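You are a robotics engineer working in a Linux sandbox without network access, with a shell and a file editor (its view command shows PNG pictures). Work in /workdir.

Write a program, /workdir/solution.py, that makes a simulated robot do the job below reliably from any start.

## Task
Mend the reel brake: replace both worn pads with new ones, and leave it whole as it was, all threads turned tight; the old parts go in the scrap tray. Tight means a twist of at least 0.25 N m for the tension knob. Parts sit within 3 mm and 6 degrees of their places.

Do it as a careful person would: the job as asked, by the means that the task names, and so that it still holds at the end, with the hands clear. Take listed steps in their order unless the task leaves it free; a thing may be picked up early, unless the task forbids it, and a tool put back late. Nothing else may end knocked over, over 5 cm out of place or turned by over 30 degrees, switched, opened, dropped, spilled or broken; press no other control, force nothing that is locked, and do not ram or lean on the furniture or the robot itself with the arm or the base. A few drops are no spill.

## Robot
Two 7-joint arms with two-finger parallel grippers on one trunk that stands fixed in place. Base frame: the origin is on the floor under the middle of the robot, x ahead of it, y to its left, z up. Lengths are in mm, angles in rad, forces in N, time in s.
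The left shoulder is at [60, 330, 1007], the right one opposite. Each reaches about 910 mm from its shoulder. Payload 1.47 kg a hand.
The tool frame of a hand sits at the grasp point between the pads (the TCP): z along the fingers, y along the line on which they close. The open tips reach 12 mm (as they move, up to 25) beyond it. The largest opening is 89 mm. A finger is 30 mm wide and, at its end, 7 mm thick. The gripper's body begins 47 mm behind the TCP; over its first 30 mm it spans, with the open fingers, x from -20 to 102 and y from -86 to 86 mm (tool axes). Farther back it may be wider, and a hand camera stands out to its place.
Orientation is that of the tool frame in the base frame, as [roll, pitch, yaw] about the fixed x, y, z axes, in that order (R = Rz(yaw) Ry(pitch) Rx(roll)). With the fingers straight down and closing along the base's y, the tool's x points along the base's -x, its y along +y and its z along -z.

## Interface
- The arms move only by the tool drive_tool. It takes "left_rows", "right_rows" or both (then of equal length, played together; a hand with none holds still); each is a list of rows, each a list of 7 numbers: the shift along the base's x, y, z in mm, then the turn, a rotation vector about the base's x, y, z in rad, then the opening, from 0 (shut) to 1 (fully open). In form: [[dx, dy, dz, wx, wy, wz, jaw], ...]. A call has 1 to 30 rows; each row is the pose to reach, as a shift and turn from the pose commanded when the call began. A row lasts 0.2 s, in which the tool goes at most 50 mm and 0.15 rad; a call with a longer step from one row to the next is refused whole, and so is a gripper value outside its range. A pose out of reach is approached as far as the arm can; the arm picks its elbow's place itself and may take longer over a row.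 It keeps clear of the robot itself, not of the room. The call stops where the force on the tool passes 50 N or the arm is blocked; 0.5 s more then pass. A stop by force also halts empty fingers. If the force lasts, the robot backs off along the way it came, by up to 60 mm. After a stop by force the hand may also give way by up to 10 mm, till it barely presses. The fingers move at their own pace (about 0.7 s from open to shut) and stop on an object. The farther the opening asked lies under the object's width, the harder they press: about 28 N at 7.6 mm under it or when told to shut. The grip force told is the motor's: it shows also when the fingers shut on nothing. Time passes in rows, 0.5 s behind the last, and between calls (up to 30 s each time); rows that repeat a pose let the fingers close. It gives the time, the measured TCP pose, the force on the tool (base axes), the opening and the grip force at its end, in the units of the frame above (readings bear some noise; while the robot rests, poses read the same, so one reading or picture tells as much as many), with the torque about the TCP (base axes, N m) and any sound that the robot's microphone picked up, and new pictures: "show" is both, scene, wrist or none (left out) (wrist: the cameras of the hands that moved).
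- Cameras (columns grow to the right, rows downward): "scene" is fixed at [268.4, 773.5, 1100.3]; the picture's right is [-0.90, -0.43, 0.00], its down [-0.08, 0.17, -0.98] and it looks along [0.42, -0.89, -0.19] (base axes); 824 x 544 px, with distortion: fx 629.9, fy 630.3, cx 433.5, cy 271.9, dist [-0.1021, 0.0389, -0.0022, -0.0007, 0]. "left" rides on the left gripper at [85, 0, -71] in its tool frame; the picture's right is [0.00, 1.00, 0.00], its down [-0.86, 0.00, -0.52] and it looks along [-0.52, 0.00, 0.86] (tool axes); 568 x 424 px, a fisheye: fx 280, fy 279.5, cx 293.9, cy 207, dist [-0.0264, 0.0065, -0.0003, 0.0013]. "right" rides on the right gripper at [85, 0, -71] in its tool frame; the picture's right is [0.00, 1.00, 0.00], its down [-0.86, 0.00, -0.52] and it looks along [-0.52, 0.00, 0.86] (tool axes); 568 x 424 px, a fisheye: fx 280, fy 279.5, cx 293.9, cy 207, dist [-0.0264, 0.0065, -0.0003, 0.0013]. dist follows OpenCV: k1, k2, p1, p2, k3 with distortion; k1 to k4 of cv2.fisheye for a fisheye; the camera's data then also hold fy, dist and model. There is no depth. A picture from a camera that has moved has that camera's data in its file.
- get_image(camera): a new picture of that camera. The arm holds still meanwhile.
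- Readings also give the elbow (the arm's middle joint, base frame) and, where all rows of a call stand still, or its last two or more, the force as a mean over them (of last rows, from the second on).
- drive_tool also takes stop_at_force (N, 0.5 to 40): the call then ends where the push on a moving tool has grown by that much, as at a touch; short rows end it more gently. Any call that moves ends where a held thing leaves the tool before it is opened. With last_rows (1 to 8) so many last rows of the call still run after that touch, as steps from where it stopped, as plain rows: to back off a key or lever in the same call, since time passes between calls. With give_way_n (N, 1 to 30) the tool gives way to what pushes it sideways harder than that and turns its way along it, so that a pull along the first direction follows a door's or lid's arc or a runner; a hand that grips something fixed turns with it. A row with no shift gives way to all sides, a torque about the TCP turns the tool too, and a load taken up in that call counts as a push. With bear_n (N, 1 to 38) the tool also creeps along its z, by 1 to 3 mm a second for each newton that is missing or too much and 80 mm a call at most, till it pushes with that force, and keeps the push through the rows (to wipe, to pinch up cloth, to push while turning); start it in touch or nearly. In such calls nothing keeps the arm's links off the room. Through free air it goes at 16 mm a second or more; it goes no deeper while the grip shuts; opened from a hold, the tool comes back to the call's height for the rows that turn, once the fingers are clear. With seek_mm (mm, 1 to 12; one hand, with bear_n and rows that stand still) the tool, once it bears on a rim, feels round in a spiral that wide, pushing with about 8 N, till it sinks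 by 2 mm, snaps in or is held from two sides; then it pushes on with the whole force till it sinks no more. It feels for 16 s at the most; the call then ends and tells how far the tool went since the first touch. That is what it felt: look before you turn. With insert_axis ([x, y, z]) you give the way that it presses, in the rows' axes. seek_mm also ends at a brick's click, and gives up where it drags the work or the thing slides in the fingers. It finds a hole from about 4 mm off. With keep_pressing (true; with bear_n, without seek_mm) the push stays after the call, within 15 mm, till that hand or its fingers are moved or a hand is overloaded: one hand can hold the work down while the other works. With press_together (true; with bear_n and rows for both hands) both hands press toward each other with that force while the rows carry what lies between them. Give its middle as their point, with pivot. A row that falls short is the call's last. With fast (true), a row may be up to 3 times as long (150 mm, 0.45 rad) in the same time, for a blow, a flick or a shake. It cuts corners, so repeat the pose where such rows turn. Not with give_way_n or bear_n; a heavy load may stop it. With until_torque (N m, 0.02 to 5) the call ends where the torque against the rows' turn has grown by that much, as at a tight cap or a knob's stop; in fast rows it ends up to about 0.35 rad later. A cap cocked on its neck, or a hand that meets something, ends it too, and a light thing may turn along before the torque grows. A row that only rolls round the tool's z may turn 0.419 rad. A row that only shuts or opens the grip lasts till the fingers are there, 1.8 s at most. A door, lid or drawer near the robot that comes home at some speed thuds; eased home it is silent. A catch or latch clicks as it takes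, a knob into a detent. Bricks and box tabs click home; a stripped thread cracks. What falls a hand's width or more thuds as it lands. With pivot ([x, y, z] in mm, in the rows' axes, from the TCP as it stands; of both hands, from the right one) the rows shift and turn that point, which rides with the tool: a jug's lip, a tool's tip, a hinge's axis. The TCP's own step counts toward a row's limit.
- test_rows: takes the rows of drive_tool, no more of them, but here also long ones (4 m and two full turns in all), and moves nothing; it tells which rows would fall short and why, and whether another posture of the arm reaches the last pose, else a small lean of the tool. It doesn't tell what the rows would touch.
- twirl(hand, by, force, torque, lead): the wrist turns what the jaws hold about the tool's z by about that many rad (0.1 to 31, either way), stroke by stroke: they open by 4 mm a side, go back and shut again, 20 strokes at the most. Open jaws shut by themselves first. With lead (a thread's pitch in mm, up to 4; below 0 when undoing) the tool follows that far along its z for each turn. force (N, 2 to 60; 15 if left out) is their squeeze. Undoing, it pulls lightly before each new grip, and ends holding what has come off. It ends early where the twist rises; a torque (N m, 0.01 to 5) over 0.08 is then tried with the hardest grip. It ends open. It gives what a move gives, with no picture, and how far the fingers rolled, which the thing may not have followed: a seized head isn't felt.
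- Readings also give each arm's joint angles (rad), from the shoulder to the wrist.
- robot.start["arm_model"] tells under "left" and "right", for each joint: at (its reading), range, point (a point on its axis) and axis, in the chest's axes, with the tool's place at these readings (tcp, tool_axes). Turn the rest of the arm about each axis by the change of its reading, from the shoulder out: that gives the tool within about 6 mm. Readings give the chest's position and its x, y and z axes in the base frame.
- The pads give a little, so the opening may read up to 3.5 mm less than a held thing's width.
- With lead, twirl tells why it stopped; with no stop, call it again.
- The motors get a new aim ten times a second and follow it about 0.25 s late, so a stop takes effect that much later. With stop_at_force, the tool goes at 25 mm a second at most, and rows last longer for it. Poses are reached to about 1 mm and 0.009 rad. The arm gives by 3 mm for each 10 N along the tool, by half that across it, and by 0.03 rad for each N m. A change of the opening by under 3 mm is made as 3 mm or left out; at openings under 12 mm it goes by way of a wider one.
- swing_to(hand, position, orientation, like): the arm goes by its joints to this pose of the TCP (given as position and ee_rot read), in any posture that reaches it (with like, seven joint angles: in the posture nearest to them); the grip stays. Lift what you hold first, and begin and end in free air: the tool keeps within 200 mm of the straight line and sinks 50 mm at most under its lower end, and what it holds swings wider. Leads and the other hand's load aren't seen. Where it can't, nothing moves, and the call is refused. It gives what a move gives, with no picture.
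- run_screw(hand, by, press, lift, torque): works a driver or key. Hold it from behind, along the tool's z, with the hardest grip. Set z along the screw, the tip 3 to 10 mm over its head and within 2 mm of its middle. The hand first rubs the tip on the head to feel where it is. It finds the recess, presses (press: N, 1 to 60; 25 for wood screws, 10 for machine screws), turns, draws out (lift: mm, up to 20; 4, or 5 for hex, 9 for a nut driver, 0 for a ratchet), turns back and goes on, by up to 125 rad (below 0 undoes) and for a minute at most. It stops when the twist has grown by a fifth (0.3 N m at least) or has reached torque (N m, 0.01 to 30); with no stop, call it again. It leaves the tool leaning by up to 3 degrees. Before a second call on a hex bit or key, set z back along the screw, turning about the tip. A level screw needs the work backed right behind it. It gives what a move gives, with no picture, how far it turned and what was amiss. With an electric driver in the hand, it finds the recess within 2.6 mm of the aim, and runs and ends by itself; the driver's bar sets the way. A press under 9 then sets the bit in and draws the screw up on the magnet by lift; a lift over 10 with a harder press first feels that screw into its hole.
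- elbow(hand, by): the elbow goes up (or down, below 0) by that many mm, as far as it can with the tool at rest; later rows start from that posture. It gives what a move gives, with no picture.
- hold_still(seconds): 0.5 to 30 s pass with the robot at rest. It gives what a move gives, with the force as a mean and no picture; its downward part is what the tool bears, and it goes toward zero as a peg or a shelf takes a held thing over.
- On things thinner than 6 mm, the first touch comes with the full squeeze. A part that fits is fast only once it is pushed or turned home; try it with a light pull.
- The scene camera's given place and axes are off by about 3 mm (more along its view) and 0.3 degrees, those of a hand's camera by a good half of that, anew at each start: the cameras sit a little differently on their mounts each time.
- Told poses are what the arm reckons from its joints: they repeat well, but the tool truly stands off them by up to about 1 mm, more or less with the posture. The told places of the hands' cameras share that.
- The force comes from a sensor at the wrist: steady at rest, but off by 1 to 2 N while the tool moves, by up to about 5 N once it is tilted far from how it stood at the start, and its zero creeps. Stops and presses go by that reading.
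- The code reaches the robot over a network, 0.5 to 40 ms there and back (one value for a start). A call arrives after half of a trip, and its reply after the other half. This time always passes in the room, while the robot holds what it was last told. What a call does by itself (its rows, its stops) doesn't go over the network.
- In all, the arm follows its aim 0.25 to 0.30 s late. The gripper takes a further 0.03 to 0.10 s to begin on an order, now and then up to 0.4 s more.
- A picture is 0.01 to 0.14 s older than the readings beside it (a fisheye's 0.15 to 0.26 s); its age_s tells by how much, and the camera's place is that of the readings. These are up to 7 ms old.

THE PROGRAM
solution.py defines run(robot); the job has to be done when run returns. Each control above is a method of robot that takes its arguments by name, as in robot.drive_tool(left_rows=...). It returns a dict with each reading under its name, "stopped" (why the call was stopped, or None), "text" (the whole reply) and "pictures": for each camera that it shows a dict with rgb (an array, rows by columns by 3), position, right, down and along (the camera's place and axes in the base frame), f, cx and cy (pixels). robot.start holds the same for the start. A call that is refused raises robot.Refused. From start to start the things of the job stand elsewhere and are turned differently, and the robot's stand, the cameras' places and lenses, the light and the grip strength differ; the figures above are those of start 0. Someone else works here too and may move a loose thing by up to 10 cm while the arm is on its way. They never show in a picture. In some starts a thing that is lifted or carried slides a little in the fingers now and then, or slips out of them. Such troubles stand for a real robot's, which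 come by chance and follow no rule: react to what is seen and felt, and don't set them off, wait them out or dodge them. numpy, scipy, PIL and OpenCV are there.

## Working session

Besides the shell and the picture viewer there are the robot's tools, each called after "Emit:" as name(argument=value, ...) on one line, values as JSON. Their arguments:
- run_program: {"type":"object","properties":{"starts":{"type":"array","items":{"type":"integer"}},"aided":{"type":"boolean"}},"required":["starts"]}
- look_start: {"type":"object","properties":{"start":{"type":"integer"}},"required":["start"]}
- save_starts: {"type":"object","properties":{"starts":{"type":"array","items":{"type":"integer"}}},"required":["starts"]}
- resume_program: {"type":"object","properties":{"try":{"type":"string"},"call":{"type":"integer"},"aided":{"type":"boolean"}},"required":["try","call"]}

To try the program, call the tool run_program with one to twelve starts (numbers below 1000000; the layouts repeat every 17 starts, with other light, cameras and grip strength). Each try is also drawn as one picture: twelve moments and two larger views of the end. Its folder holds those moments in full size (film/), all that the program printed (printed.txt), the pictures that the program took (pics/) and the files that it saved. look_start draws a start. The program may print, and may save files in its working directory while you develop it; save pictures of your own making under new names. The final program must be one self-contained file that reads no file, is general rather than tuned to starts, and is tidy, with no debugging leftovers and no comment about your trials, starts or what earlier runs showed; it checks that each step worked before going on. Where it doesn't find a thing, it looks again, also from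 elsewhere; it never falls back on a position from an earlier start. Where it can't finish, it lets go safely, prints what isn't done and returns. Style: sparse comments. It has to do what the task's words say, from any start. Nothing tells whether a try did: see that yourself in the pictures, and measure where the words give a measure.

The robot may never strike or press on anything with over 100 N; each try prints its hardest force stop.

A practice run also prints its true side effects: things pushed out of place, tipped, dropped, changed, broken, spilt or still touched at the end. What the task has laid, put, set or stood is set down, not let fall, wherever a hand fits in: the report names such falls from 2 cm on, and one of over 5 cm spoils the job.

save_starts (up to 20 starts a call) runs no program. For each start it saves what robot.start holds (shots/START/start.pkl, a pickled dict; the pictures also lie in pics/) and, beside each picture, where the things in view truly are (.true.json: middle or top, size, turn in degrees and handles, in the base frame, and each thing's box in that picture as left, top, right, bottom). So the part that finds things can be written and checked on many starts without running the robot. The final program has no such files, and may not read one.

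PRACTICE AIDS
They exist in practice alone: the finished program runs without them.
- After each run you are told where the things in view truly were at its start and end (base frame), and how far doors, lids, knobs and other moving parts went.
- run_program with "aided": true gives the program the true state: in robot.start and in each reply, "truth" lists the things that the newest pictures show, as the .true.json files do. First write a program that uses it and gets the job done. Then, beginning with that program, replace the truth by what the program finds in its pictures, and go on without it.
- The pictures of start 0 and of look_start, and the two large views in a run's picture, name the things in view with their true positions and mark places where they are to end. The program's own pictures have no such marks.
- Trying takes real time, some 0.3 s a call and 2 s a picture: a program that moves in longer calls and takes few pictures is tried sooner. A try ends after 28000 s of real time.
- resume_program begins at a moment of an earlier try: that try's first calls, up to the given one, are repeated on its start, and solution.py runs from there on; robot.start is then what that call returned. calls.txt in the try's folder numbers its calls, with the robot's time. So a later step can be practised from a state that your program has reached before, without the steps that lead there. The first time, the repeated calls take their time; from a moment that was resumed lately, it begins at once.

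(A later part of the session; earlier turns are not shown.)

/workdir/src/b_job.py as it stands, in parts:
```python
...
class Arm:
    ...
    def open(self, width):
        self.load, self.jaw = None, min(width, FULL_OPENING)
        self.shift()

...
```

View /workdir/runs/036_start6011/film.png

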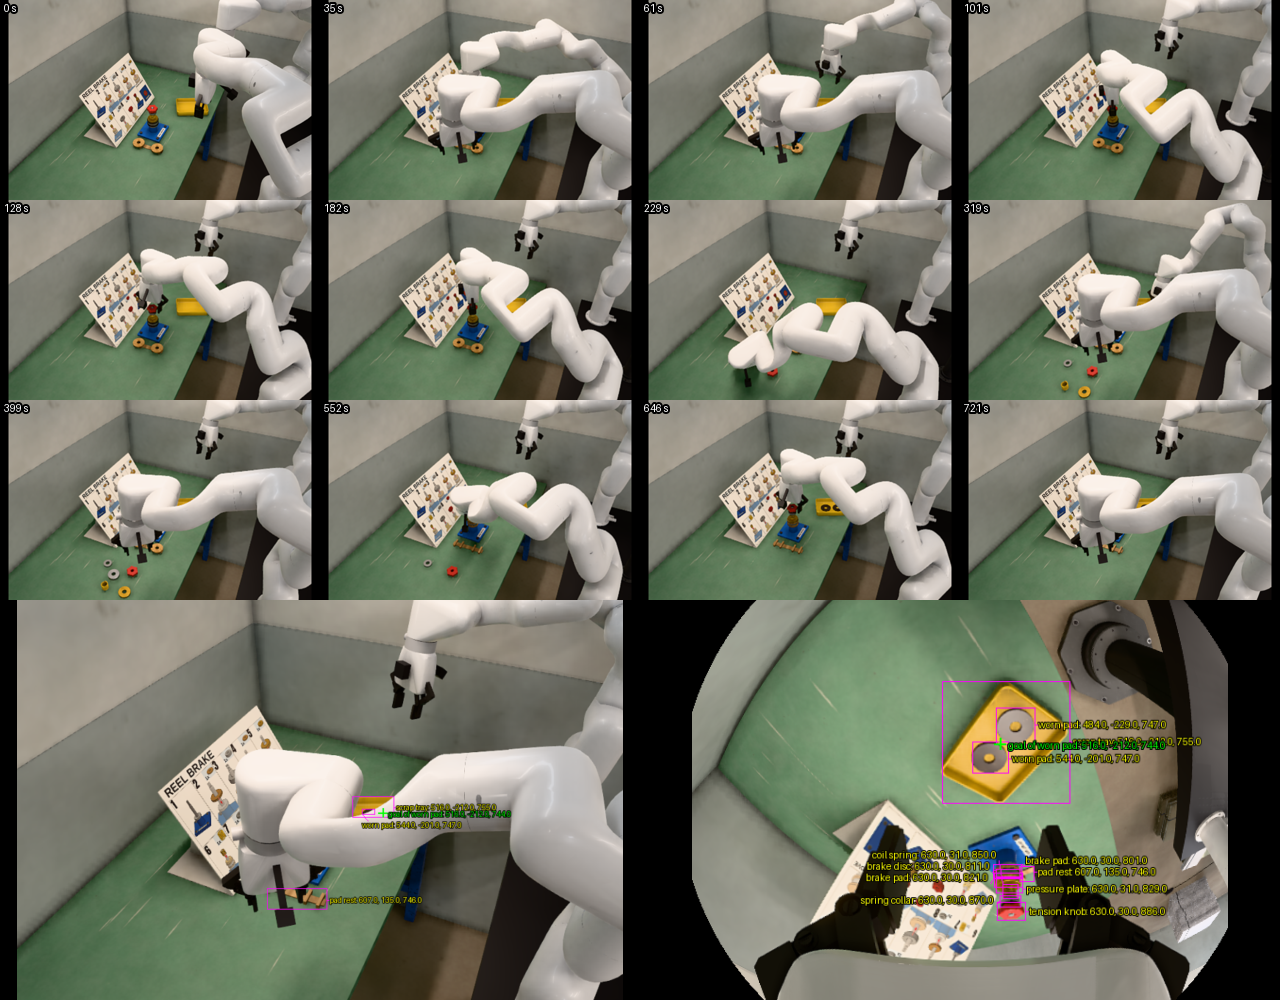

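```bash
cd /workdir; ls runs/036_start6011; head -5 runs/036_start6011/calls.txt | cut -c1-300; tail -25 runs/036_start6011/calls.txt | cut -c1-260; cat dev/ends.py | head -40
```

```text
calls.txt
film
film.png
pics
printed.txt
solution.py
1 0.8 s drive_tool
2 4.4 s drive_tool
3 5.2 s drive_tool
4 8.6 s drive_tool
5 11.9 s drive_tool
436 683.7 s drive_tool
437 684.5 s drive_tool
438 687.4 s drive_tool
439 689.1 s drive_tool
440 692.8 s drive_tool
441 693.6 s drive_tool
442 694.6 s hold_still
443 695.4 s drive_tool
444 696.4 s hold_still
445 697.3 s drive_tool
446 698.3 s hold_still
447 699.0 s drive_tool
448 700.1 s hold_still
449 700.8 s drive_tool
450 701.8 s hold_still
451 703.0 s drive_tool
452 703.8 s drive_tool
453 708.4 s drive_tool
454 709.4 s hold_still
455 709.4 s get_image
456 714.0 s drive_tool
457 715.0 s hold_still
458 715.0 s get_image
459 716.1 s drive_tool
460 720.5 s drive_tool
import pickle,glob,sys,numpy as np,collections
off=collections.defaultdict(list)
for d in sorted(sum([glob.glob(f'/workdir/runs/{r}_start*') for r in sys.argv[1:]],[])):
    try: L=pickle.load(open(d+'/log.pkl','rb'))
    except Exception: continue
    if 'mended' not in open(d+'/printed.txt').read(): continue
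    c=[t['centre'] for e in L[:12] for t in e['truth'] or [] if t['name']=='tension knob'][0]
    seen={}
    for e in L[-2:]:
        for t in e['truth'] or []:
            if 'centre' in t and np.hypot(t['centre'][0]-c[0],t['centre'][1]-c[1])<20: seen[(t['name'],t['centre'][2])]=t
    for k,t in seen.items(): off[k].append((t['centre'][0]-c[0],t['centre'][1]-c[1],min(t['tilt'],180-t['tilt'])))
for k,v in sorted(off.items(),key=lambda kv:kv[0][1]):
    v=np.array(v); print(k,len(v),'mean',v[:,:2].mean(0).round(2),'max r',np.hypot(v[:,0],v[:,1]).max().round(1),'max tilt',v[:,2].max(), collections.Counter(map(tuple,v[:,:2].astype(int).tolist())).most_common(6))
```

Emit:
run_program(starts=[6012,6013,6014,6015,6016,71234,123457,250003,333331,480077,654321,908172])

```text
start 6012: the program ran to its end; ended at 791 s after 504 calls; force stops 0; side effects: none; picture: runs/037_start6012/film.png
truly, at the start (base frame, mm): brake pad middle [463.0, 249.0, 755.0], turned -77.0 degrees; brake disc middle [580.0, 30.0, 811.0], turned -90.0 degrees; brake pad middle [555.0, 269.0, 755.0], turned -77.0 degrees; pressure plate middle [580.0, 30.0, 829.0], turned -90.0 degrees; coil spring middle [580.0, 30.0, 850.0], turned -90.0 degrees; spring collar middle [580.0, 30.0, 870.0], turned -90.0 degrees; tension knob middle [580.0, 30.0, 886.0], turned -90.0 degrees; worn pad middle [580.0, 30.0, 801.0], turned -90.0 degrees; worn pad middle [580.0, 30.0, 821.0], turned -90.0 degrees; scrap tray top [582.0, -230.0, 744.0], turned -85.0 degrees; pad rest middle [509.0, 259.0, 746.0], turned -77.0 degrees
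truly, at the end (base frame, mm): brake pad middle [580.0, 30.0, 801.0], turned 162.0 degrees; brake disc middle [580.0, 30.0, 811.0], turned -93.0 degrees; brake pad middle [580.0, 29.0, 821.0], turned -99.0 degrees; pressure plate middle [580.0, 30.0, 829.0], turned -92.0 degrees; coil spring middle [581.0, 31.0, 850.0], turned -95.0 degrees; spring collar middle [580.0, 30.0, 870.0], turned -93.0 degrees; tension knob middle [580.0, 30.0, 886.0], turned -151.0 degrees; worn pad middle [616.0, -226.0, 747.0], turned -37.0 degrees; worn pad middle [546.0, -232.0, 747.0], turned -136.0 degrees; scrap tray top [581.0, -229.0, 744.0], turned -85.0 degrees; scrap tray middle [581.0, -229.0, 755.0], turned -85.0 degrees; pad rest middle [509.0, 259.0, 746.0], turned -77.0 degrees
The brake is mended.

start 6013: the program ran to its end; ended at 759 s after 507 calls; force stops 0; side effects: none; picture: runs/037_start6013/film.png
truly, at the start (base frame, mm): brake pad middle [464.0, 253.0, 755.0], turned -73.0 degrees; brake disc middle [630.0, 80.0, 811.0], turned -90.0 degrees; brake pad middle [554.0, 281.0, 755.0], turned -73.0 degrees; pressure plate middle [630.0, 80.0, 829.0], turned -90.0 degrees; coil spring middle [630.0, 80.0, 850.0], turned -90.0 degrees; spring collar middle [630.0, 80.0, 870.0], turned -90.0 degrees; tension knob middle [630.0, 80.0, 886.0], turned -90.0 degrees; worn pad middle [630.0, 80.0, 801.0], turned -90.0 degrees; worn pad middle [630.0, 80.0, 821.0], turned -90.0 degrees; scrap tray top [651.0, -261.0, 744.0], turned -86.0 degrees
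truly, at the end (base frame, mm): brake pad middle [630.0, 80.0, 821.0], turned -89.0 degrees; brake disc middle [630.0, 80.0, 811.0], turned -89.0 degrees; brake pad middle [630.0, 81.0, 801.0], turned -90.0 degrees; pressure plate middle [630.0, 81.0, 829.0], turned -89.0 degrees; coil spring middle [630.0, 81.0, 850.0], turned -89.0 degrees; spring collar middle [630.0, 80.0, 870.0], turned -89.0 degrees; tension knob middle [630.0, 80.0, 886.0], turned -35.0 degrees; worn pad middle [686.0, -260.0, 747.0], turned -42.0 degrees; worn pad middle [616.0, -263.0, 747.0], turned -133.0 degrees; scrap tray top [650.0, -260.0, 744.0], turned -85.0 degrees; pad rest middle [509.0, 267.0, 746.0], turned -73.0 degrees; scrap tray middle [650.0, -260.0, 755.0], turned -85.0 degrees
The brake is mended.

start 6014: the program ran to its end; ended at 774 s after 473 calls; force stops 0; side effects: none; picture: runs/037_start6014/film.png
truly, at the start (base frame, mm): brake pad middle [636.0, 195.0, 755.0], turned -63.0 degrees; brake disc middle [680.0, -20.0, 811.0], turned -90.0 degrees; brake pad middle [719.0, 238.0, 755.0], turned -63.0 degrees; pressure plate middle [680.0, -20.0, 829.0], turned -90.0 degrees; coil spring middle [680.0, -20.0, 850.0], turned -90.0 degrees; spring collar middle [680.0, -20.0, 870.0], turned -90.0 degrees; tension knob middle [680.0, -20.0, 886.0], turned -90.0 degrees; worn pad middle [680.0, -20.0, 801.0], turned -90.0 degrees; worn pad middle [680.0, -20.0, 821.0], turned -90.0 degrees; scrap tray top [601.0, -360.0, 744.0], turned -65.0 degrees
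truly, at the end (base frame, mm): brake pad middle [680.0, -20.0, 801.0], turned -79.0 degrees; brake disc middle [680.0, -20.0, 811.0], turned -91.0 degrees; brake pad middle [680.0, -20.0, 821.0], turned -90.0 degrees; pressure plate middle [680.0, -20.0, 829.0], turned -77.0 degrees; coil spring middle [680.0, -20.0, 850.0], turned -91.0 degrees; spring collar middle [680.0, -20.0, 870.0], turned -93.0 degrees; tension knob middle [680.0, -20.0, 886.0], turned 146.0 degrees; worn pad middle [632.0, -347.0, 747.0], turned -131.0 degrees; worn pad middle [571.0, -375.0, 747.0], turned -135.0 degrees; scrap tray top [604.0, -360.0, 744.0], turned -65.0 degrees; scrap tray middle [604.0, -360.0, 755.0], turned -65.0 degrees; pad rest middle [678.0, 216.0, 746.0], turned -63.0 degrees
The brake is mended.

start 6015: the program ran to its end; ended at 728 s after 449 calls; force stops 0; side effects: none; picture: runs/037_start6015/film.png
truly, at the start (base frame, mm): brake pad middle [443.0, 236.0, 755.0], turned -88.0 degrees; brake disc middle [530.0, 80.0, 811.0], turned -90.0 degrees; brake pad middle [537.0, 239.0, 755.0], turned -88.0 degrees; pressure plate middle [530.0, 80.0, 829.0], turned -90.0 degrees; coil spring middle [530.0, 80.0, 850.0], turned -90.0 degrees; spring collar middle [530.0, 80.0, 870.0], turned -90.0 degrees; tension knob middle [530.0, 80.0, 886.0], turned -90.0 degrees; worn pad middle [530.0, 80.0, 801.0], turned -90.0 degrees; worn pad middle [530.0, 80.0, 821.0], turned -90.0 degrees; scrap tray top [612.0, -185.0, 744.0], turned -114.0 degrees; scrap tray middle [612.0, -185.0, 755.0], turned -114.0 degrees; pad rest middle [490.0, 237.0, 746.0], turned -88.0 degrees
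truly, at the end (base frame, mm): brake pad middle [530.0, 80.0, 821.0], turned -101.0 degrees; brake disc middle [530.0, 80.0, 811.0], turned -93.0 degrees; brake pad middle [530.0, 80.0, 801.0], turned -105.0 degrees; pressure plate middle [530.0, 80.0, 829.0], turned -92.0 degrees; coil spring middle [531.0, 81.0, 850.0], turned -90.0 degrees; spring collar middle [530.0, 80.0, 870.0], turned -91.0 degrees; tension knob middle [530.0, 80.0, 886.0], turned 152.0 degrees; worn pad middle [638.0, -206.0, 747.0], turned -74.0 degrees; worn pad middle [580.0, -169.0, 747.0], turned -39.0 degrees; scrap tray top [612.0, -182.0, 744.0], turned -114.0 degrees; pad rest middle [490.0, 237.0, 746.0], turned -88.0 degrees; scrap tray middle [612.0, -182.0, 755.0], turned -114.0 degrees; reel brake leaflet middle [758.0, 191.0, 873.0], turned -95.0 degrees
The brake is mended.

start 6016: the program ran to its end; ended at 712 s after 469 calls; force stops 0; side effects: none; picture: runs/037_start6016/film.png
truly, at the start (base frame, mm): brake pad middle [564.0, 212.0, 755.0], turned -93.0 degrees; brake disc middle [580.0, 80.0, 811.0], turned -90.0 degrees; brake pad middle [658.0, 208.0, 755.0], turned -93.0 degrees; pressure plate middle [580.0, 80.0, 829.0], turned -90.0 degrees; coil spring middle [580.0, 80.0, 850.0], turned -90.0 degrees; spring collar middle [580.0, 80.0, 870.0], turned -90.0 degrees; tension knob middle [580.0, 80.0, 886.0], turned -90.0 degrees; worn pad middle [580.0, 80.0, 801.0], turned -90.0 degrees; worn pad middle [580.0, 80.0, 821.0], turned -90.0 degrees; scrap tray top [555.0, -203.0, 744.0], turned -127.0 degrees
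truly, at the end (base frame, mm): brake pad middle [580.0, 80.0, 821.0], turned -105.0 degrees; brake disc middle [580.0, 80.0, 811.0], turned -91.0 degrees; brake pad middle [580.0, 81.0, 801.0], turned -107.0 degrees; pressure plate middle [580.0, 80.0, 829.0], turned -90.0 degrees; coil spring middle [580.0, 81.0, 850.0], turned -90.0 degrees; spring collar middle [580.0, 80.0, 870.0], turned -91.0 degrees; tension knob middle [580.0, 80.0, 886.0], turned -148.0 degrees; worn pad middle [529.0, -181.0, 747.0], turned -50.0 degrees; worn pad middle [574.0, -228.0, 747.0], turned -87.0 degrees; scrap tray top [555.0, -202.0, 744.0], turned -126.0 degrees; scrap tray middle [555.0, -202.0, 755.0], turned -126.0 degrees; pad rest middle [611.0, 210.0, 746.0], turned -93.0 degrees
The brake is mended.

start 71234: the program ran to its end; ended at 725 s after 461 calls; force stops 0; side effects: none; picture: runs/037_start71234/film.png
truly, at the start (base frame, mm): brake pad middle [446.0, 164.0, 755.0], turned -102.0 degrees; brake disc middle [530.0, 30.0, 811.0], turned -90.0 degrees; brake pad middle [538.0, 144.0, 755.0], turned -102.0 degrees; pressure plate middle [530.0, 30.0, 829.0], turned -90.0 degrees; coil spring middle [530.0, 30.0, 850.0], turned -90.0 degrees; spring collar middle [530.0, 30.0, 870.0], turned -90.0 degrees; tension knob middle [530.0, 30.0, 886.0], turned -90.0 degrees; worn pad middle [530.0, 30.0, 801.0], turned -90.0 degrees; worn pad middle [530.0, 30.0, 821.0], turned -90.0 degrees; scrap tray top [588.0, -303.0, 744.0], turned -81.0 degrees; pad rest middle [492.0, 154.0, 746.0], turned -102.0 degrees; scrap tray middle [588.0, -303.0, 755.0], turned -81.0 degrees
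truly, at the end (base frame, mm): brake pad middle [530.0, 30.0, 821.0], turned -110.0 degrees; brake pad middle [530.0, 31.0, 801.0], turned -113.0 degrees; pressure plate middle [530.0, 30.0, 829.0], turned -96.0 degrees; coil spring middle [530.0, 31.0, 850.0], turned -91.0 degrees; spring collar middle [530.0, 30.0, 870.0], turned -97.0 degrees; tension knob middle [530.0, 30.0, 886.0], turned -155.0 degrees; worn pad middle [618.0, -299.0, 747.0], turned -78.0 degrees; worn pad middle [552.0, -305.0, 747.0], turned -138.0 degrees; scrap tray top [588.0, -300.0, 744.0], turned -81.0 degrees; scrap tray middle [588.0, -300.0, 755.0], turned -81.0 degrees; pad rest middle [492.0, 154.0, 746.0], turned -102.0 degrees
The brake is mended.

start 123457: the program ran to its end; ended at 743 s after 463 calls; force stops 0; side effects: none; picture: runs/037_start123457/film.png
truly, at the start (base frame, mm): brake pad middle [563.0, 198.0, 755.0], turned -106.0 degrees; brake disc middle [630.0, 30.0, 811.0], turned -90.0 degrees; brake pad middle [654.0, 172.0, 755.0], turned -106.0 degrees; pressure plate middle [630.0, 30.0, 829.0], turned -90.0 degrees; coil spring middle [630.0, 30.0, 850.0], turned -90.0 degrees; spring collar middle [630.0, 30.0, 870.0], turned -90.0 degrees; tension knob middle [630.0, 30.0, 886.0], turned -90.0 degrees; worn pad middle [630.0, 30.0, 801.0], turned -90.0 degrees; worn pad middle [630.0, 30.0, 821.0], turned -90.0 degrees; scrap tray top [534.0, -249.0, 744.0], turned -74.0 degrees; scrap tray middle [534.0, -249.0, 755.0], turned -74.0 degrees
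truly, at the end (base frame, mm): brake pad middle [630.0, 30.0, 821.0], turned -121.0 degrees; brake disc middle [630.0, 30.0, 811.0], turned -92.0 degrees; brake pad middle [629.0, 30.0, 801.0], turned -120.0 degrees; pressure plate middle [630.0, 30.0, 829.0], turned -92.0 degrees; coil spring middle [630.0, 31.0, 850.0], turned -92.0 degrees; spring collar middle [630.0, 30.0, 870.0], turned -93.0 degrees; tension knob middle [630.0, 30.0, 886.0], turned -150.0 degrees; worn pad middle [564.0, -242.0, 747.0], turned -65.0 degrees; worn pad middle [499.0, -258.0, 747.0], turned -135.0 degrees; scrap tray top [535.0, -248.0, 744.0], turned -74.0 degrees; scrap tray middle [535.0, -248.0, 755.0], turned -74.0 degrees; pad rest middle [607.0, 184.0, 746.0], turned -106.0 degrees
The brake is mended.

start 250003: the program ran to its end; ended at 721 s after 452 calls; force stops 0; side effects: none; picture: runs/037_start250003/film.png
truly, at the start (base frame, mm): brake pad middle [506.0, 250.0, 755.0], turned -118.0 degrees; brake disc middle [630.0, 30.0, 811.0], turned -90.0 degrees; brake pad middle [588.0, 205.0, 755.0], turned -118.0 degrees; pressure plate middle [630.0, 30.0, 829.0], turned -90.0 degrees; coil spring middle [630.0, 30.0, 850.0], turned -90.0 degrees; spring collar middle [630.0, 30.0, 870.0], turned -90.0 degrees; tension knob middle [630.0, 30.0, 886.0], turned -90.0 degrees; worn pad middle [630.0, 30.0, 801.0], turned -90.0 degrees; worn pad middle [630.0, 30.0, 821.0], turned -90.0 degrees; scrap tray top [519.0, -201.0, 744.0], turned -63.0 degrees; pad rest middle [547.0, 228.0, 746.0], turned -118.0 degrees; scrap tray middle [519.0, -201.0, 755.0], turned -63.0 degrees
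truly, at the end (base frame, mm): brake pad middle [630.0, 30.0, 801.0], turned -136.0 degrees; brake disc middle [630.0, 30.0, 811.0], turned -91.0 degrees; brake pad middle [630.0, 30.0, 821.0], turned -132.0 degrees; pressure plate middle [630.0, 30.0, 829.0], turned -91.0 degrees; coil spring middle [631.0, 31.0, 850.0], turned -91.0 degrees; spring collar middle [630.0, 30.0, 870.0], turned -91.0 degrees; tension knob middle [630.0, 30.0, 886.0], turned -148.0 degrees; worn pad middle [548.0, -186.0, 747.0], turned -126.0 degrees; worn pad middle [488.0, -217.0, 747.0], turned -88.0 degrees; scrap tray top [519.0, -201.0, 744.0], turned -63.0 degrees; scrap tray middle [519.0, -201.0, 755.0], turned -63.0 degrees; pad rest middle [547.0, 228.0, 746.0], turned -118.0 degrees
The brake is mended.

start 333331: the program ran to its end; ended at 736 s after 461 calls; force stops 0; side effects: none; picture: runs/037_start333331/film.png
truly, at the start (base frame, mm): brake pad middle [464.0, 253.0, 755.0], turned -73.0 degrees; brake disc middle [630.0, 80.0, 811.0], turned -90.0 degrees; brake pad middle [554.0, 281.0, 755.0], turned -73.0 degrees; pressure plate middle [630.0, 80.0, 829.0], turned -90.0 degrees; coil spring middle [630.0, 80.0, 850.0], turned -90.0 degrees; spring collar middle [630.0, 80.0, 870.0], turned -90.0 degrees; tension knob middle [630.0, 80.0, 886.0], turned -90.0 degrees; worn pad middle [630.0, 80.0, 801.0], turned -90.0 degrees; worn pad middle [630.0, 80.0, 821.0], turned -90.0 degrees; scrap tray top [651.0, -262.0, 744.0], turned -86.0 degrees
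truly, at the end (base frame, mm): brake pad middle [630.0, 80.0, 821.0], turned -88.0 degrees; brake disc middle [630.0, 80.0, 811.0], turned -89.0 degrees; brake pad middle [631.0, 80.0, 801.0], turned -90.0 degrees; pressure plate middle [630.0, 80.0, 829.0], turned -89.0 degrees; coil spring middle [630.0, 80.0, 850.0], turned -88.0 degrees; spring collar middle [630.0, 80.0, 870.0], turned -89.0 degrees; tension knob middle [630.0, 80.0, 886.0], turned -25.0 degrees; worn pad middle [687.0, -259.0, 747.0], turned -42.0 degrees; worn pad middle [614.0, -262.0, 747.0], turned -132.0 degrees; scrap tray top [649.0, -260.0, 744.0], turned -85.0 degrees; pad rest middle [509.0, 267.0, 746.0], turned -73.0 degrees; scrap tray middle [649.0, -260.0, 755.0], turned -85.0 degrees
The brake is mended.

start 480077: the program ran to its end; ended at 725 s after 453 calls; force stops 0; side effects: none; picture: runs/037_start480077/film.png
truly, at the start (base frame, mm): brake pad middle [443.0, 236.0, 755.0], turned -88.0 degrees; brake disc middle [530.0, 80.0, 811.0], turned -90.0 degrees; brake pad middle [537.0, 239.0, 755.0], turned -88.0 degrees; pressure plate middle [530.0, 80.0, 829.0], turned -90.0 degrees; coil spring middle [530.0, 80.0, 850.0], turned -90.0 degrees; spring collar middle [530.0, 80.0, 870.0], turned -90.0 degrees; tension knob middle [530.0, 80.0, 886.0], turned -90.0 degrees; worn pad middle [530.0, 80.0, 801.0], turned -90.0 degrees; worn pad middle [530.0, 80.0, 821.0], turned -90.0 degrees; scrap tray top [612.0, -185.0, 744.0], turned -114.0 degrees; pad rest middle [490.0, 237.0, 746.0], turned -88.0 degrees; scrap tray middle [612.0, -185.0, 755.0], turned -114.0 degrees
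truly, at the end (base frame, mm): brake pad middle [530.0, 80.0, 821.0], turned -102.0 degrees; brake disc middle [530.0, 80.0, 811.0], turned -92.0 degrees; brake pad middle [530.0, 80.0, 801.0], turned -102.0 degrees; pressure plate middle [530.0, 80.0, 829.0], turned -93.0 degrees; coil spring middle [529.0, 80.0, 850.0], turned -92.0 degrees; spring collar middle [530.0, 80.0, 870.0], turned -91.0 degrees; tension knob middle [530.0, 80.0, 886.0], turned -149.0 degrees; worn pad middle [649.0, -190.0, 747.0], turned -43.0 degrees; worn pad middle [581.0, -172.0, 747.0], turned -40.0 degrees; scrap tray top [612.0, -184.0, 744.0], turned -114.0 degrees; pad rest middle [490.0, 237.0, 746.0], turned -88.0 degrees; scrap tray middle [612.0, -184.0, 755.0], turned -114.0 degrees; reel brake leaflet middle [758.0, 191.0, 873.0], turned -95.0 degrees
The brake is mended.

start 654321: the program ran to its end; ended at 724 s after 454 calls; force stops 0; side effects: none; picture: runs/037_start654321/film.png
truly, at the start (base frame, mm): brake pad middle [362.0, 260.0, 755.0], turned -63.0 degrees; brake disc middle [530.0, 80.0, 811.0], turned -90.0 degrees; brake pad middle [445.0, 303.0, 755.0], turned -63.0 degrees; pressure plate middle [530.0, 80.0, 829.0], turned -90.0 degrees; coil spring middle [530.0, 80.0, 850.0], turned -90.0 degrees; spring collar middle [530.0, 80.0, 870.0], turned -90.0 degrees; tension knob middle [530.0, 80.0, 886.0], turned -90.0 degrees; worn pad middle [530.0, 80.0, 801.0], turned -90.0 degrees; worn pad middle [530.0, 80.0, 821.0], turned -90.0 degrees; scrap tray top [418.0, -96.0, 744.0], turned -124.0 degrees; scrap tray middle [418.0, -96.0, 755.0], turned -124.0 degrees; pad rest middle [403.0, 281.0, 746.0], turned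 -63.0 degrees
truly, at the end (base frame, mm): brake pad middle [530.0, 80.0, 801.0], turned -76.0 degrees; brake disc middle [530.0, 80.0, 811.0], turned -93.0 degrees; brake pad middle [531.0, 80.0, 821.0], turned -90.0 degrees; pressure plate middle [530.0, 80.0, 829.0], turned -92.0 degrees; coil spring middle [531.0, 80.0, 850.0], turned -91.0 degrees; spring collar middle [530.0, 80.0, 870.0], turned -92.0 degrees; tension knob middle [530.0, 80.0, 886.0], turned 151.0 degrees; worn pad middle [444.0, -114.0, 747.0], turned -57.0 degrees; worn pad middle [391.0, -77.0, 747.0], turned -49.0 degrees; scrap tray top [418.0, -95.0, 744.0], turned -124.0 degrees; pad rest middle [403.0, 281.0, 746.0], turned -63.0 degrees; scrap tray middle [418.0, -95.0, 755.0], turned -124.0 degrees
The brake is mended.

start 908172: the program ran to its end; ended at 722 s after 468 calls; force stops 0; side effects: none; picture: runs/037_start908172/film.png
truly, at the start (base frame, mm): brake pad middle [564.0, 212.0, 755.0], turned -93.0 degrees; brake disc middle [580.0, 80.0, 811.0], turned -90.0 degrees; brake pad middle [658.0, 207.0, 755.0], turned -93.0 degrees; pressure plate middle [580.0, 80.0, 829.0], turned -90.0 degrees; coil spring middle [580.0, 80.0, 850.0], turned -90.0 degrees; spring collar middle [580.0, 80.0, 870.0], turned -90.0 degrees; tension knob middle [580.0, 80.0, 886.0], turned -90.0 degrees; worn pad middle [580.0, 80.0, 801.0], turned -90.0 degrees; worn pad middle [580.0, 80.0, 821.0], turned -90.0 degrees; scrap tray top [555.0, -203.0, 744.0], turned -127.0 degrees; scrap tray middle [555.0, -203.0, 755.0], turned -127.0 degrees
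truly, at the end (base frame, mm): brake pad middle [580.0, 80.0, 821.0], turned -105.0 degrees; brake pad middle [580.0, 80.0, 801.0], turned -107.0 degrees; pressure plate middle [580.0, 80.0, 829.0], turned -37.0 degrees; coil spring middle [579.0, 81.0, 850.0], turned -90.0 degrees; spring collar middle [580.0, 80.0, 870.0], turned -90.0 degrees; tension knob middle [580.0, 80.0, 886.0], turned -146.0 degrees; worn pad middle [582.0, -224.0, 747.0], turned -72.0 degrees; worn pad middle [528.0, -183.0, 747.0], turned -50.0 degrees; scrap tray top [554.0, -202.0, 744.0], turned -127.0 degrees; scrap tray middle [554.0, -202.0, 755.0], turned -127.0 degrees; pad rest middle [611.0, 210.0, 746.0], turned -93.0 degrees
The brake is mended.
```

```bash
cd /workdir; for d in runs/036_* runs/037_*; do echo "$d calls $(wc -l < $d/calls.txt) images $(grep -c get_image $d/calls.txt) other: $(cut -d' ' -f5- $d/calls.txt | sort | uniq -c | tr '\n' ';' | cut -c1-150)"; done; ls runs/037_start71234/pics | tail -6; ls runs/037_start71234/film
```

```text
runs/036_start6000 calls 487 images 35 other:     487 ;
runs/036_start6001 calls 481 images 34 other:     481 ;
runs/036_start6002 calls 449 images 30 other:     449 ;
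runs/036_start6003 calls 484 images 35 other:     484 ;
runs/036_start6004 calls 508 images 32 other:     508 ;
runs/036_start6005 calls 450 images 30 other:     450 ;
runs/036_start6006 calls 451 images 30 other:     451 ;
runs/036_start6007 calls 517 images 35 other:     517 ;
runs/036_start6008 calls 450 images 30 other:     450 ;
runs/036_start6009 calls 442 images 30 other:     442 ;
runs/036_start6010 calls 507 images 30 other:     507 ;
runs/036_start6011 calls 460 images 30 other:     460 ;
runs/037_start123457 calls 463 images 30 other:     463 ;
runs/037_start250003 calls 452 images 30 other:     452 ;
runs/037_start333331 calls 461 images 30 other:     461 ;
runs/037_start480077 calls 453 images 30 other:     453 ;
runs/037_start6012 calls 504 images 36 other:     504 ;
runs/037_start6013 calls 507 images 35 other:     507 ;
runs/037_start6014 calls 473 images 30 other:     473 ;
runs/037_start6015 calls 449 images 30 other:     449 ;
runs/037_start6016 calls 469 images 30 other:     469 ;
runs/037_start654321 calls 454 images 30 other:     454 ;
runs/037_start71234 calls 461 images 30 other:     461 ;
runs/037_start908172 calls 468 images 35 other:     468 ;
431_left.json
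431_left.png
507_left.json
507_left.png
510_left.json
510_left.png
00_0s.png
01_38s.png
02_61s.png
03_99s.png
04_124s.png
05_178s.png
06_224s.png
07_312s.png
08_387s.png
09_533s.png
10_622s.png
11_725s.png
```

View /workdir/runs/037_start71234/film.png

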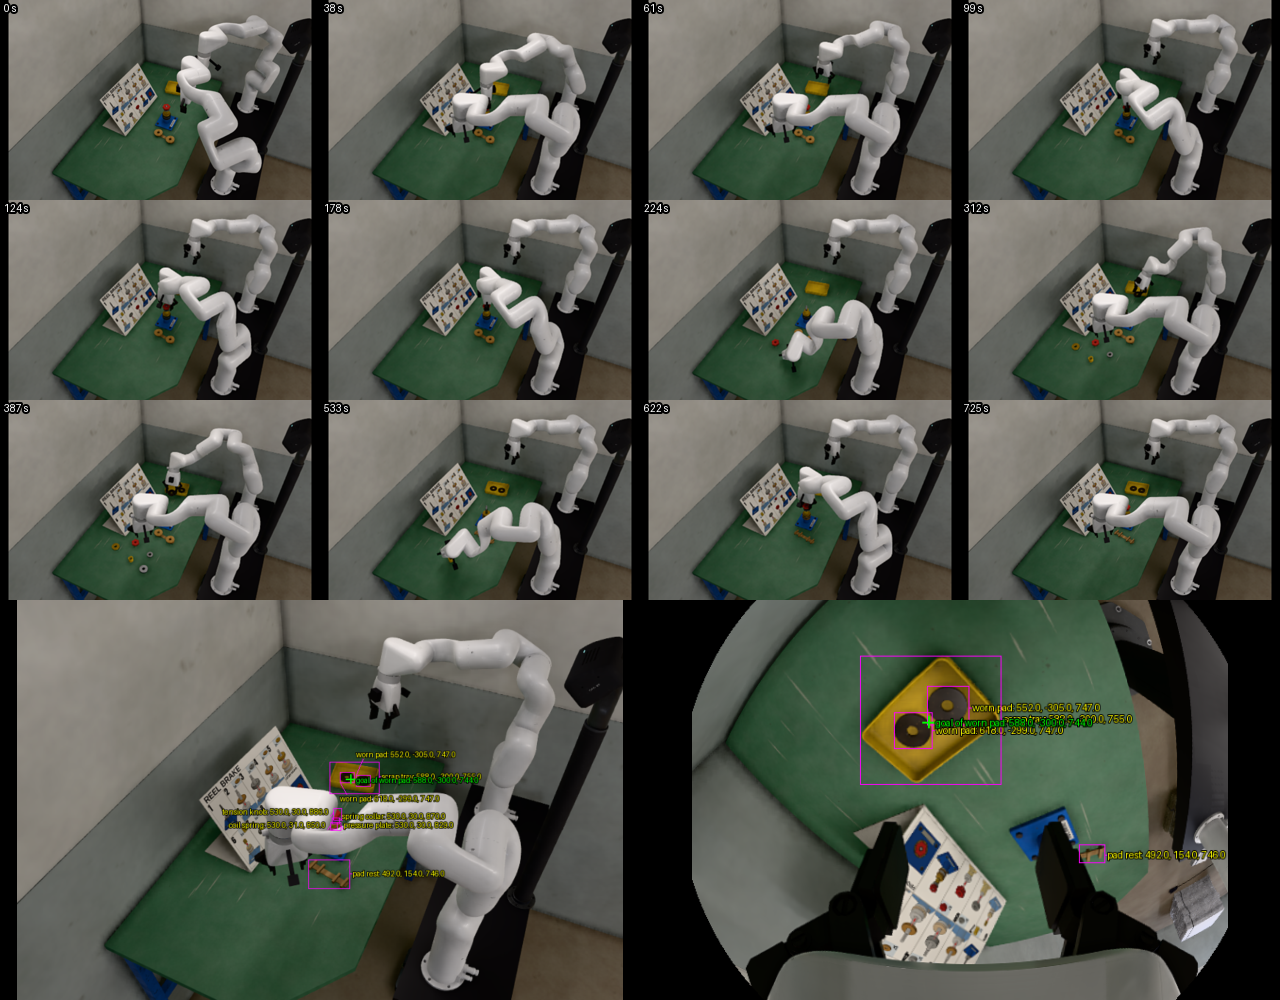

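View /workdir/runs/037_start908172/film.png

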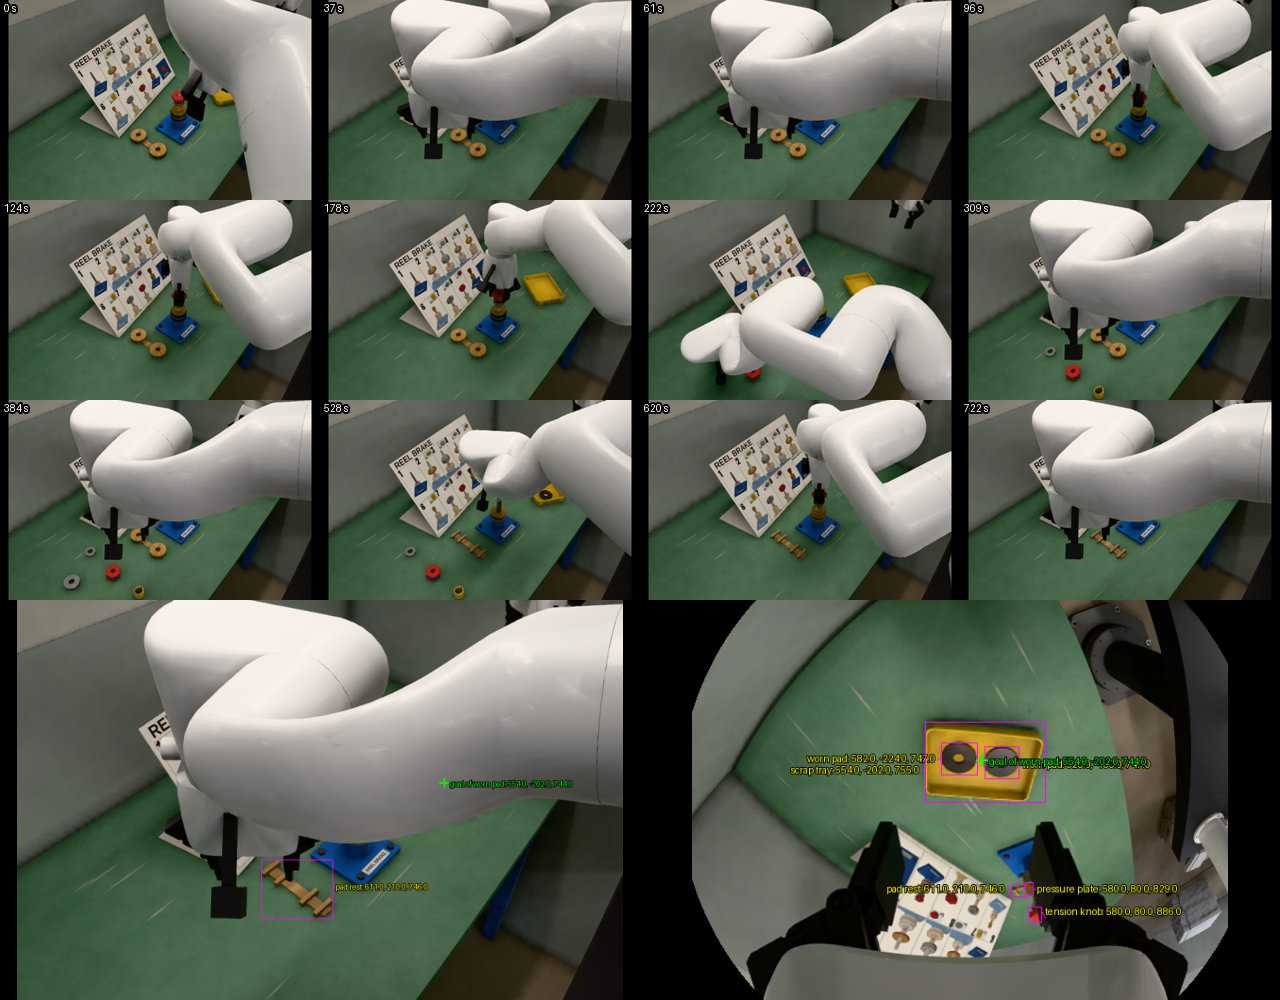

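```bash
cd /workdir; python - <<'E'
from PIL import Image
import glob
a=Image.open('runs/037_start71234/film/10_622s.png'); b=Image.open(glob.glob('runs/037_start908172/film/10_*')[0])
print(a.size,b.size)
def crop(im,cx,cy,r):
    s=im.size[0]/303.; return im.crop((int((cx-r)*s),int((cy-r)*s),int((cx+r)*s),int((cy+r)*s))).resize((560,560),Image.LANCZOS)
o=Image.new('RGB',(1120,560)); o.paste(crop(a,158,115,22),(0,0)); o.paste(crop(b,170,113,35),(560,0)); o.save('dev/disc_check.png')
E
for s in 036_start6000 036_start6001 036_start6003 036_start6004 036_start6007 037_start6012 037_start6013 037_start908172 036_start6011; do echo $s $(grep get_image runs/$s/calls.txt | awk '{printf "%s:%d ", $1, $2}'); done
```

```text
(640, 400) (640, 400)
036_start6000 7:12 13:20 22:33 26:36 32:43 38:50 50:72 54:76 58:81 62:87 66:95 69:100 141:216 156:240 172:270 187:296 208:333 215:341 230:372 250:409 255:414 261:421 282:454 297:470 301:473 305:477 309:483 315:495 335:528 356:559 376:590 395:623 415:652 482:768 485:774
036_start6001 7:12 13:20 21:31 31:34 39:46 43:50 47:55 51:61 55:69 58:74 115:176 131:201 146:230 162:260 183:296 188:302 203:334 224:370 230:378 236:385 255:415 276:449 296:477 316:510 331:528 335:531 339:534 343:539 359:570 365:577 383:607 404:636 476:757 479:763
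036_start6003 7:12 12:18 19:27 24:31 30:38 36:45 48:66 52:69 56:74 60:80 64:88 67:93 140:207 154:230 168:257 182:285 205:320 210:326 226:356 246:391 251:398 257:404 278:434 296:463 316:493 329:509 333:512 337:515 341:520 347:533 368:567 387:597 406:624 479:744 482:750
036_start6004 7:12 13:20 21:30 25:33 31:39 37:46 50:68 54:71 58:77 62:82 66:90 69:95 138:208 152:231 167:260 181:290 204:327 210:333 227:365 249:403 255:409 262:418 284:449 302:480 321:508 340:541 358:571 376:598 424:654 429:659 503:781 506:787
036_start6007 7:12 13:19 18:27 22:30 26:36 30:41 39:60 43:63 49:69 56:77 62:86 67:93 146:219 164:250 179:279 193:307 215:343 220:348 236:381 256:415 262:421 268:428 288:459 308:491 327:520 346:552 367:586 390:621 406:642 412:647 417:651 423:658 430:671 507:800 512:807
037_start6012 7:12 13:19 19:27 24:31 30:38 36:44 48:65 52:68 56:74 60:79 64:87 67:93 136:208 150:232 165:261 180:288 200:321 206:328 223:362 242:395 247:401 253:407 266:423 270:426 274:429 278:434 297:463 303:469 324:502 344:538 367:568 388:599 410:634 430:663 499:780 502:785
037_start6013 7:12 13:20 21:30 32:39 38:47 47:61 55:72 59:75 63:81 67:86 71:94 74:99 135:196 150:219 166:245 180:271 201:307 206:312 224:345 246:383 250:388 256:394 275:423 293:453 307:467 311:470 315:473 319:478 325:489 346:519 366:550 386:580 404:605 502:747 505:753
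037_start908172 7:11 13:18 21:28 25:31 31:38 37:44 49:65 53:68 57:73 61:79 65:87 68:92 137:202 151:225 165:250 180:278 202:311 206:316 221:347 241:381 246:386 253:394 272:423 290:453 310:480 323:495 327:498 331:501 335:506 340:514 362:546 380:575 398:601 463:712 466:717
036_start6011 7:13 13:20 21:30 25:33 31:39 37:46 50:68 54:71 58:77 62:82 66:90 69:96 142:211 156:232 170:259 184:287 206:321 212:328 227:359 247:394 252:400 259:408 279:437 298:467 321:497 342:531 364:564 382:589 455:709 458:715
```

View /workdir/dev/disc_check.png

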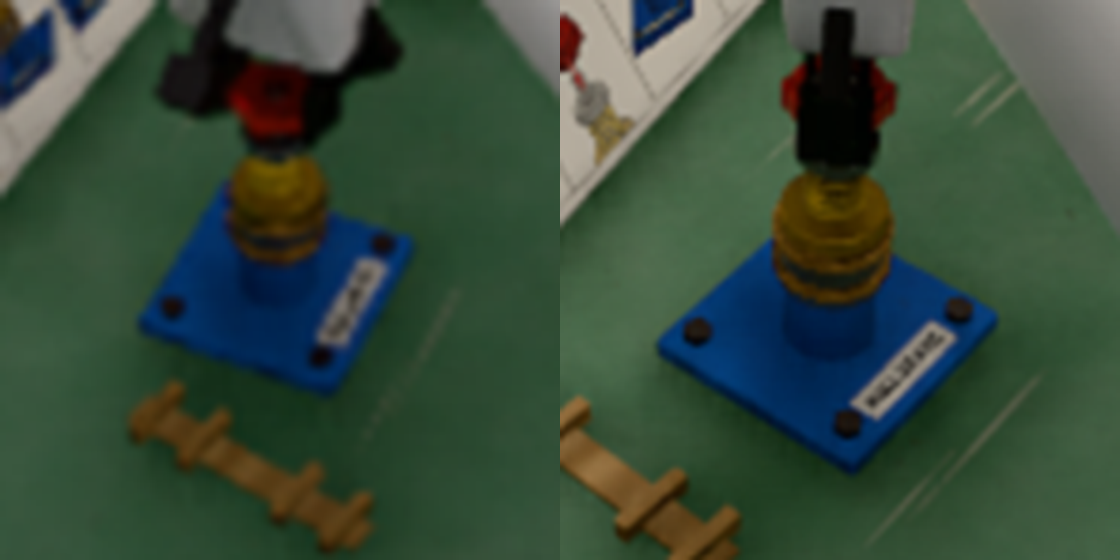

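```bash
cd /workdir; p(){ echo "== $1"; sed -n "$2,$3p" runs/$1/calls.txt | awk '{printf "%s:%s:%s ", $1,$2,substr($4,1,5)}'; echo; }; p 036_start6000 282 297; p 036_start6001 316 331; p 036_start6003 316 329; p 036_start6007 390 406; p 037_start6012 253 266; p 037_start6013 293 307; p 037_start908172 310 323; p 036_start6004 376 430; p 036_start6011 382 425; p 036_start6011 279 298
```

```text
== 036_start6000
282:454.1:get_i 283:456.0:drive 284:456.8:drive 285:458.9:drive 286:459.9:hold_ 287:460.7:drive 288:462.4:drive 289:462.5:test_ 290:463.6:drive 291:465.0:drive 292:465.8:drive 293:465.8:test_ 294:466.8:drive 295:469.0:drive 296:470.0:hold_ 297:470.1:get_i 
== 036_start6001
316:510.6:get_i 317:513.1:drive 318:514.0:drive 319:517.0:drive 320:518.0:hold_ 321:518.8:drive 322:520.4:drive 323:520.4:test_ 324:521.8:drive 325:523.0:drive 326:523.8:drive 327:523.8:test_ 328:525.0:drive 329:526.9:drive 330:528.0:hold_ 331:528.0:get_i 
== 036_start6003
316:493.5:get_i 317:495.3:drive 318:496.1:drive 319:498.2:drive 320:499.2:hold_ 321:500.1:drive 322:501.5:drive 323:502.6:drive 324:504.7:drive 325:504.7:test_ 326:505.9:drive 327:508.0:drive 328:509.1:hold_ 329:509.1:get_i 
== 036_start6007
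390:621.1:get_i 391:623.0:drive 392:623.7:drive 393:625.8:drive 394:626.8:hold_ 395:628.5:drive 396:629.4:drive 397:631.8:drive 398:634.2:drive 399:635.5:drive 400:636.3:drive 401:636.3:test_ 402:637.4:swing 403:639.6:drive 404:641.5:drive 405:642.5:hold_ 406:642.6:get_i 
== 037_start6012
253:407.8:get_i 254:409.8:drive 255:411.5:drive 256:412.5:hold_ 257:414.2:drive 258:414.2:test_ 259:415.2:drive 260:418.2:drive 261:419.5:drive 262:420.3:drive 263:420.3:test_ 264:422.1:drive 265:423.1:hold_ 266:423.1:get_i 
== 037_start6013
293:453.1:get_i 294:454.9:drive 295:455.6:drive 296:457.3:drive 297:458.3:hold_ 298:459.7:drive 299:459.7:test_ 300:460.9:drive 301:462.1:drive 302:462.9:drive 303:462.9:test_ 304:464.0:drive 305:466.1:drive 306:467.1:hold_ 307:467.1:get_i 
== 037_start908172
310:480.4:get_i 311:482.2:drive 312:482.9:drive 313:485.0:drive 314:486.0:hold_ 315:486.7:drive 316:487.8:drive 317:489.1:drive 318:491.2:drive 319:491.2:test_ 320:492.1:drive 321:494.3:drive 322:495.3:hold_ 323:495.3:get_i 
== 036_start6004
376:598.9:get_i 377:600.8:drive 378:602.8:drive 379:603.8:hold_ 380:605.6:drive 381:606.7:drive 382:611.5:drive 383:612.2:drive 384:613.0:drive 385:613.8:drive 386:615.7:drive 387:616.6:drive 388:617.4:drive 389:618.4:drive 390:619.2:drive 391:619.9:drive 392:620.7:drive 393:621.8:drive 394:622.5:drive 395:623.3:drive 396:624.1:drive 397:625.1:drive 398:625.9:drive 399:626.7:drive 400:627.5:drive 401:628.6:drive 402:629.4:drive 403:630.1:drive 404:630.9:drive 405:632.0:drive 406:632.9:drive 407:633.6:drive 408:634.7:hold_ 409:635.4:drive 410:636.5:drive 411:637.3:drive 412:638.0:drive 413:639.1:hold_ 414:639.8:drive 415:641.0:drive 416:642.5:drive 417:644.8:drive 418:644.9:test_ 419:648.8:drive 420:651.6:drive 421:652.5:drive 422:653.6:drive 423:654.7:hold_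 424:654.7:get_i 425:655.5:drive 426:655.7:test_ 427:658.1:drive 428:659.1:hold_ 429:659.2:get_i 430:661.0:drive 
== 036_start6011
382:589.3:get_i 383:591.2:drive 384:592.0:drive 385:594.1:drive 386:595.1:hold_ 387:596.6:drive 388:597.6:drive 389:601.4:drive 390:602.1:drive 391:602.9:drive 392:604.7:drive 393:605.8:drive 394:609.2:drive 395:610.2:drive 396:611.0:drive 397:613.7:drive 398:614.5:drive 399:616.2:drive 400:619.6:drive 401:621.0:drive 402:621.8:drive 403:624.5:drive 404:625.3:drive 405:627.0:drive 406:630.4:drive 407:631.4:drive 408:632.2:drive 409:634.9:drive 410:635.8:drive 411:637.5:drive 412:640.9:drive 413:641.9:drive 414:642.6:drive 415:645.4:drive 416:646.2:drive 417:648.1:drive 418:651.5:drive 419:652.9:drive 420:653.7:drive 421:656.4:drive 422:657.2:drive 423:659.0:drive 424:662.3:drive 425:663.5:drive 
== 036_start6011
279:437.6:get_i 280:439.5:drive 281:440.3:drive 282:442.4:drive 283:443.4:hold_ 284:444.9:drive 285:444.9:test_ 286:445.9:drive 287:450.5:drive 288:451.2:drive 289:453.0:drive 290:456.7:drive 291:457.9:drive 292:458.9:drive 293:463.3:drive 294:464.3:drive 295:464.4:test_ 296:466.3:drive 297:467.4:hold_ 298:467.4:get_i 
```

```bash
cd /workdir; md5sum solution.py dev/final_candidate_1.py; cat > solution.py <<'E'
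def run(robot):
    s = robot.start
    print('stopped:', s['stopped'])
    print({k: s[k] for k in ('left_position', 'left_opening', 'right_opening')})
    print([l for l in s['text'].splitlines() if not l.startswith(('left_', 'right_', 'chest', 'time'))][:4])
E
```

```text
804ccc588dd8062720b459281cfad3d8  solution.py
804ccc588dd8062720b459281cfad3d8  dev/final_candidate_1.py
```

Emit:
resume_program(try="036_start6000", call=290)

```text
start 6000: the program ran to its end; ended at 464 s after 0 calls; force stops 0; side effects: none; picture: runs/038_start6000/film.png
truly, at the start (base frame, mm): brake pad middle [427.0, 229.0, 755.0], turned -66.0 degrees; brake disc middle [580.0, 80.0, 811.0], turned -90.0 degrees; brake pad middle [512.0, 268.0, 755.0], turned -66.0 degrees; pressure plate middle [580.0, 80.0, 829.0], turned -90.0 degrees; coil spring middle [580.0, 80.0, 850.0], turned -90.0 degrees; spring collar middle [580.0, 80.0, 870.0], turned -90.0 degrees; tension knob middle [580.0, 80.0, 886.0], turned -90.0 degrees; worn pad middle [580.0, 80.0, 801.0], turned -90.0 degrees; worn pad middle [580.0, 80.0, 821.0], turned -90.0 degrees; scrap tray top [580.0, -255.0, 744.0], turned -85.0 degrees; scrap tray middle [580.0, -255.0, 755.0], turned -85.0 degrees; pad rest middle [469.0, 249.0, 746.0], turned -66.0 degrees
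truly, at the end (base frame, mm): brake pad middle [580.0, 80.0, 801.0], turned -76.0 degrees; brake disc middle [634.0, 525.0, 747.0], turned -46.0 degrees; brake pad middle [512.0, 268.0, 755.0], turned -66.0 degrees; pressure plate middle [672.0, 243.0, 745.0], turned -73.0 degrees; coil spring middle [707.0, 432.0, 756.0], turned -56.0 degrees; spring collar middle [589.0, 414.0, 744.0], turned -55.0 degrees; tension knob middle [666.0, 315.0, 751.0], turned -172.0 degrees; worn pad middle [615.0, -250.0, 747.0], turned -45.0 degrees; worn pad middle [543.0, -257.0, 747.0], turned -119.0 degrees; scrap tray top [579.0, -252.0, 744.0], turned -85.0 degrees; scrap tray middle [579.0, -252.0, 755.0], turned -85.0 degrees; pad rest middle [469.0, 249.0, 746.0], turned -66.0 degrees
stopped: stopped in row 2 (left hand): the held thing left the tool; the commanded pose is now the measured one
{'left_position': [633.9, 525.2, 818.8], 'left_opening': 20.4, 'right_opening': 62.7}
["left joints allow a turn about the tool's z of: [5.76, -1.745]", 'stopped in row 2 (left hand): the held thing left the tool; the commanded pose is now the measured one']
```

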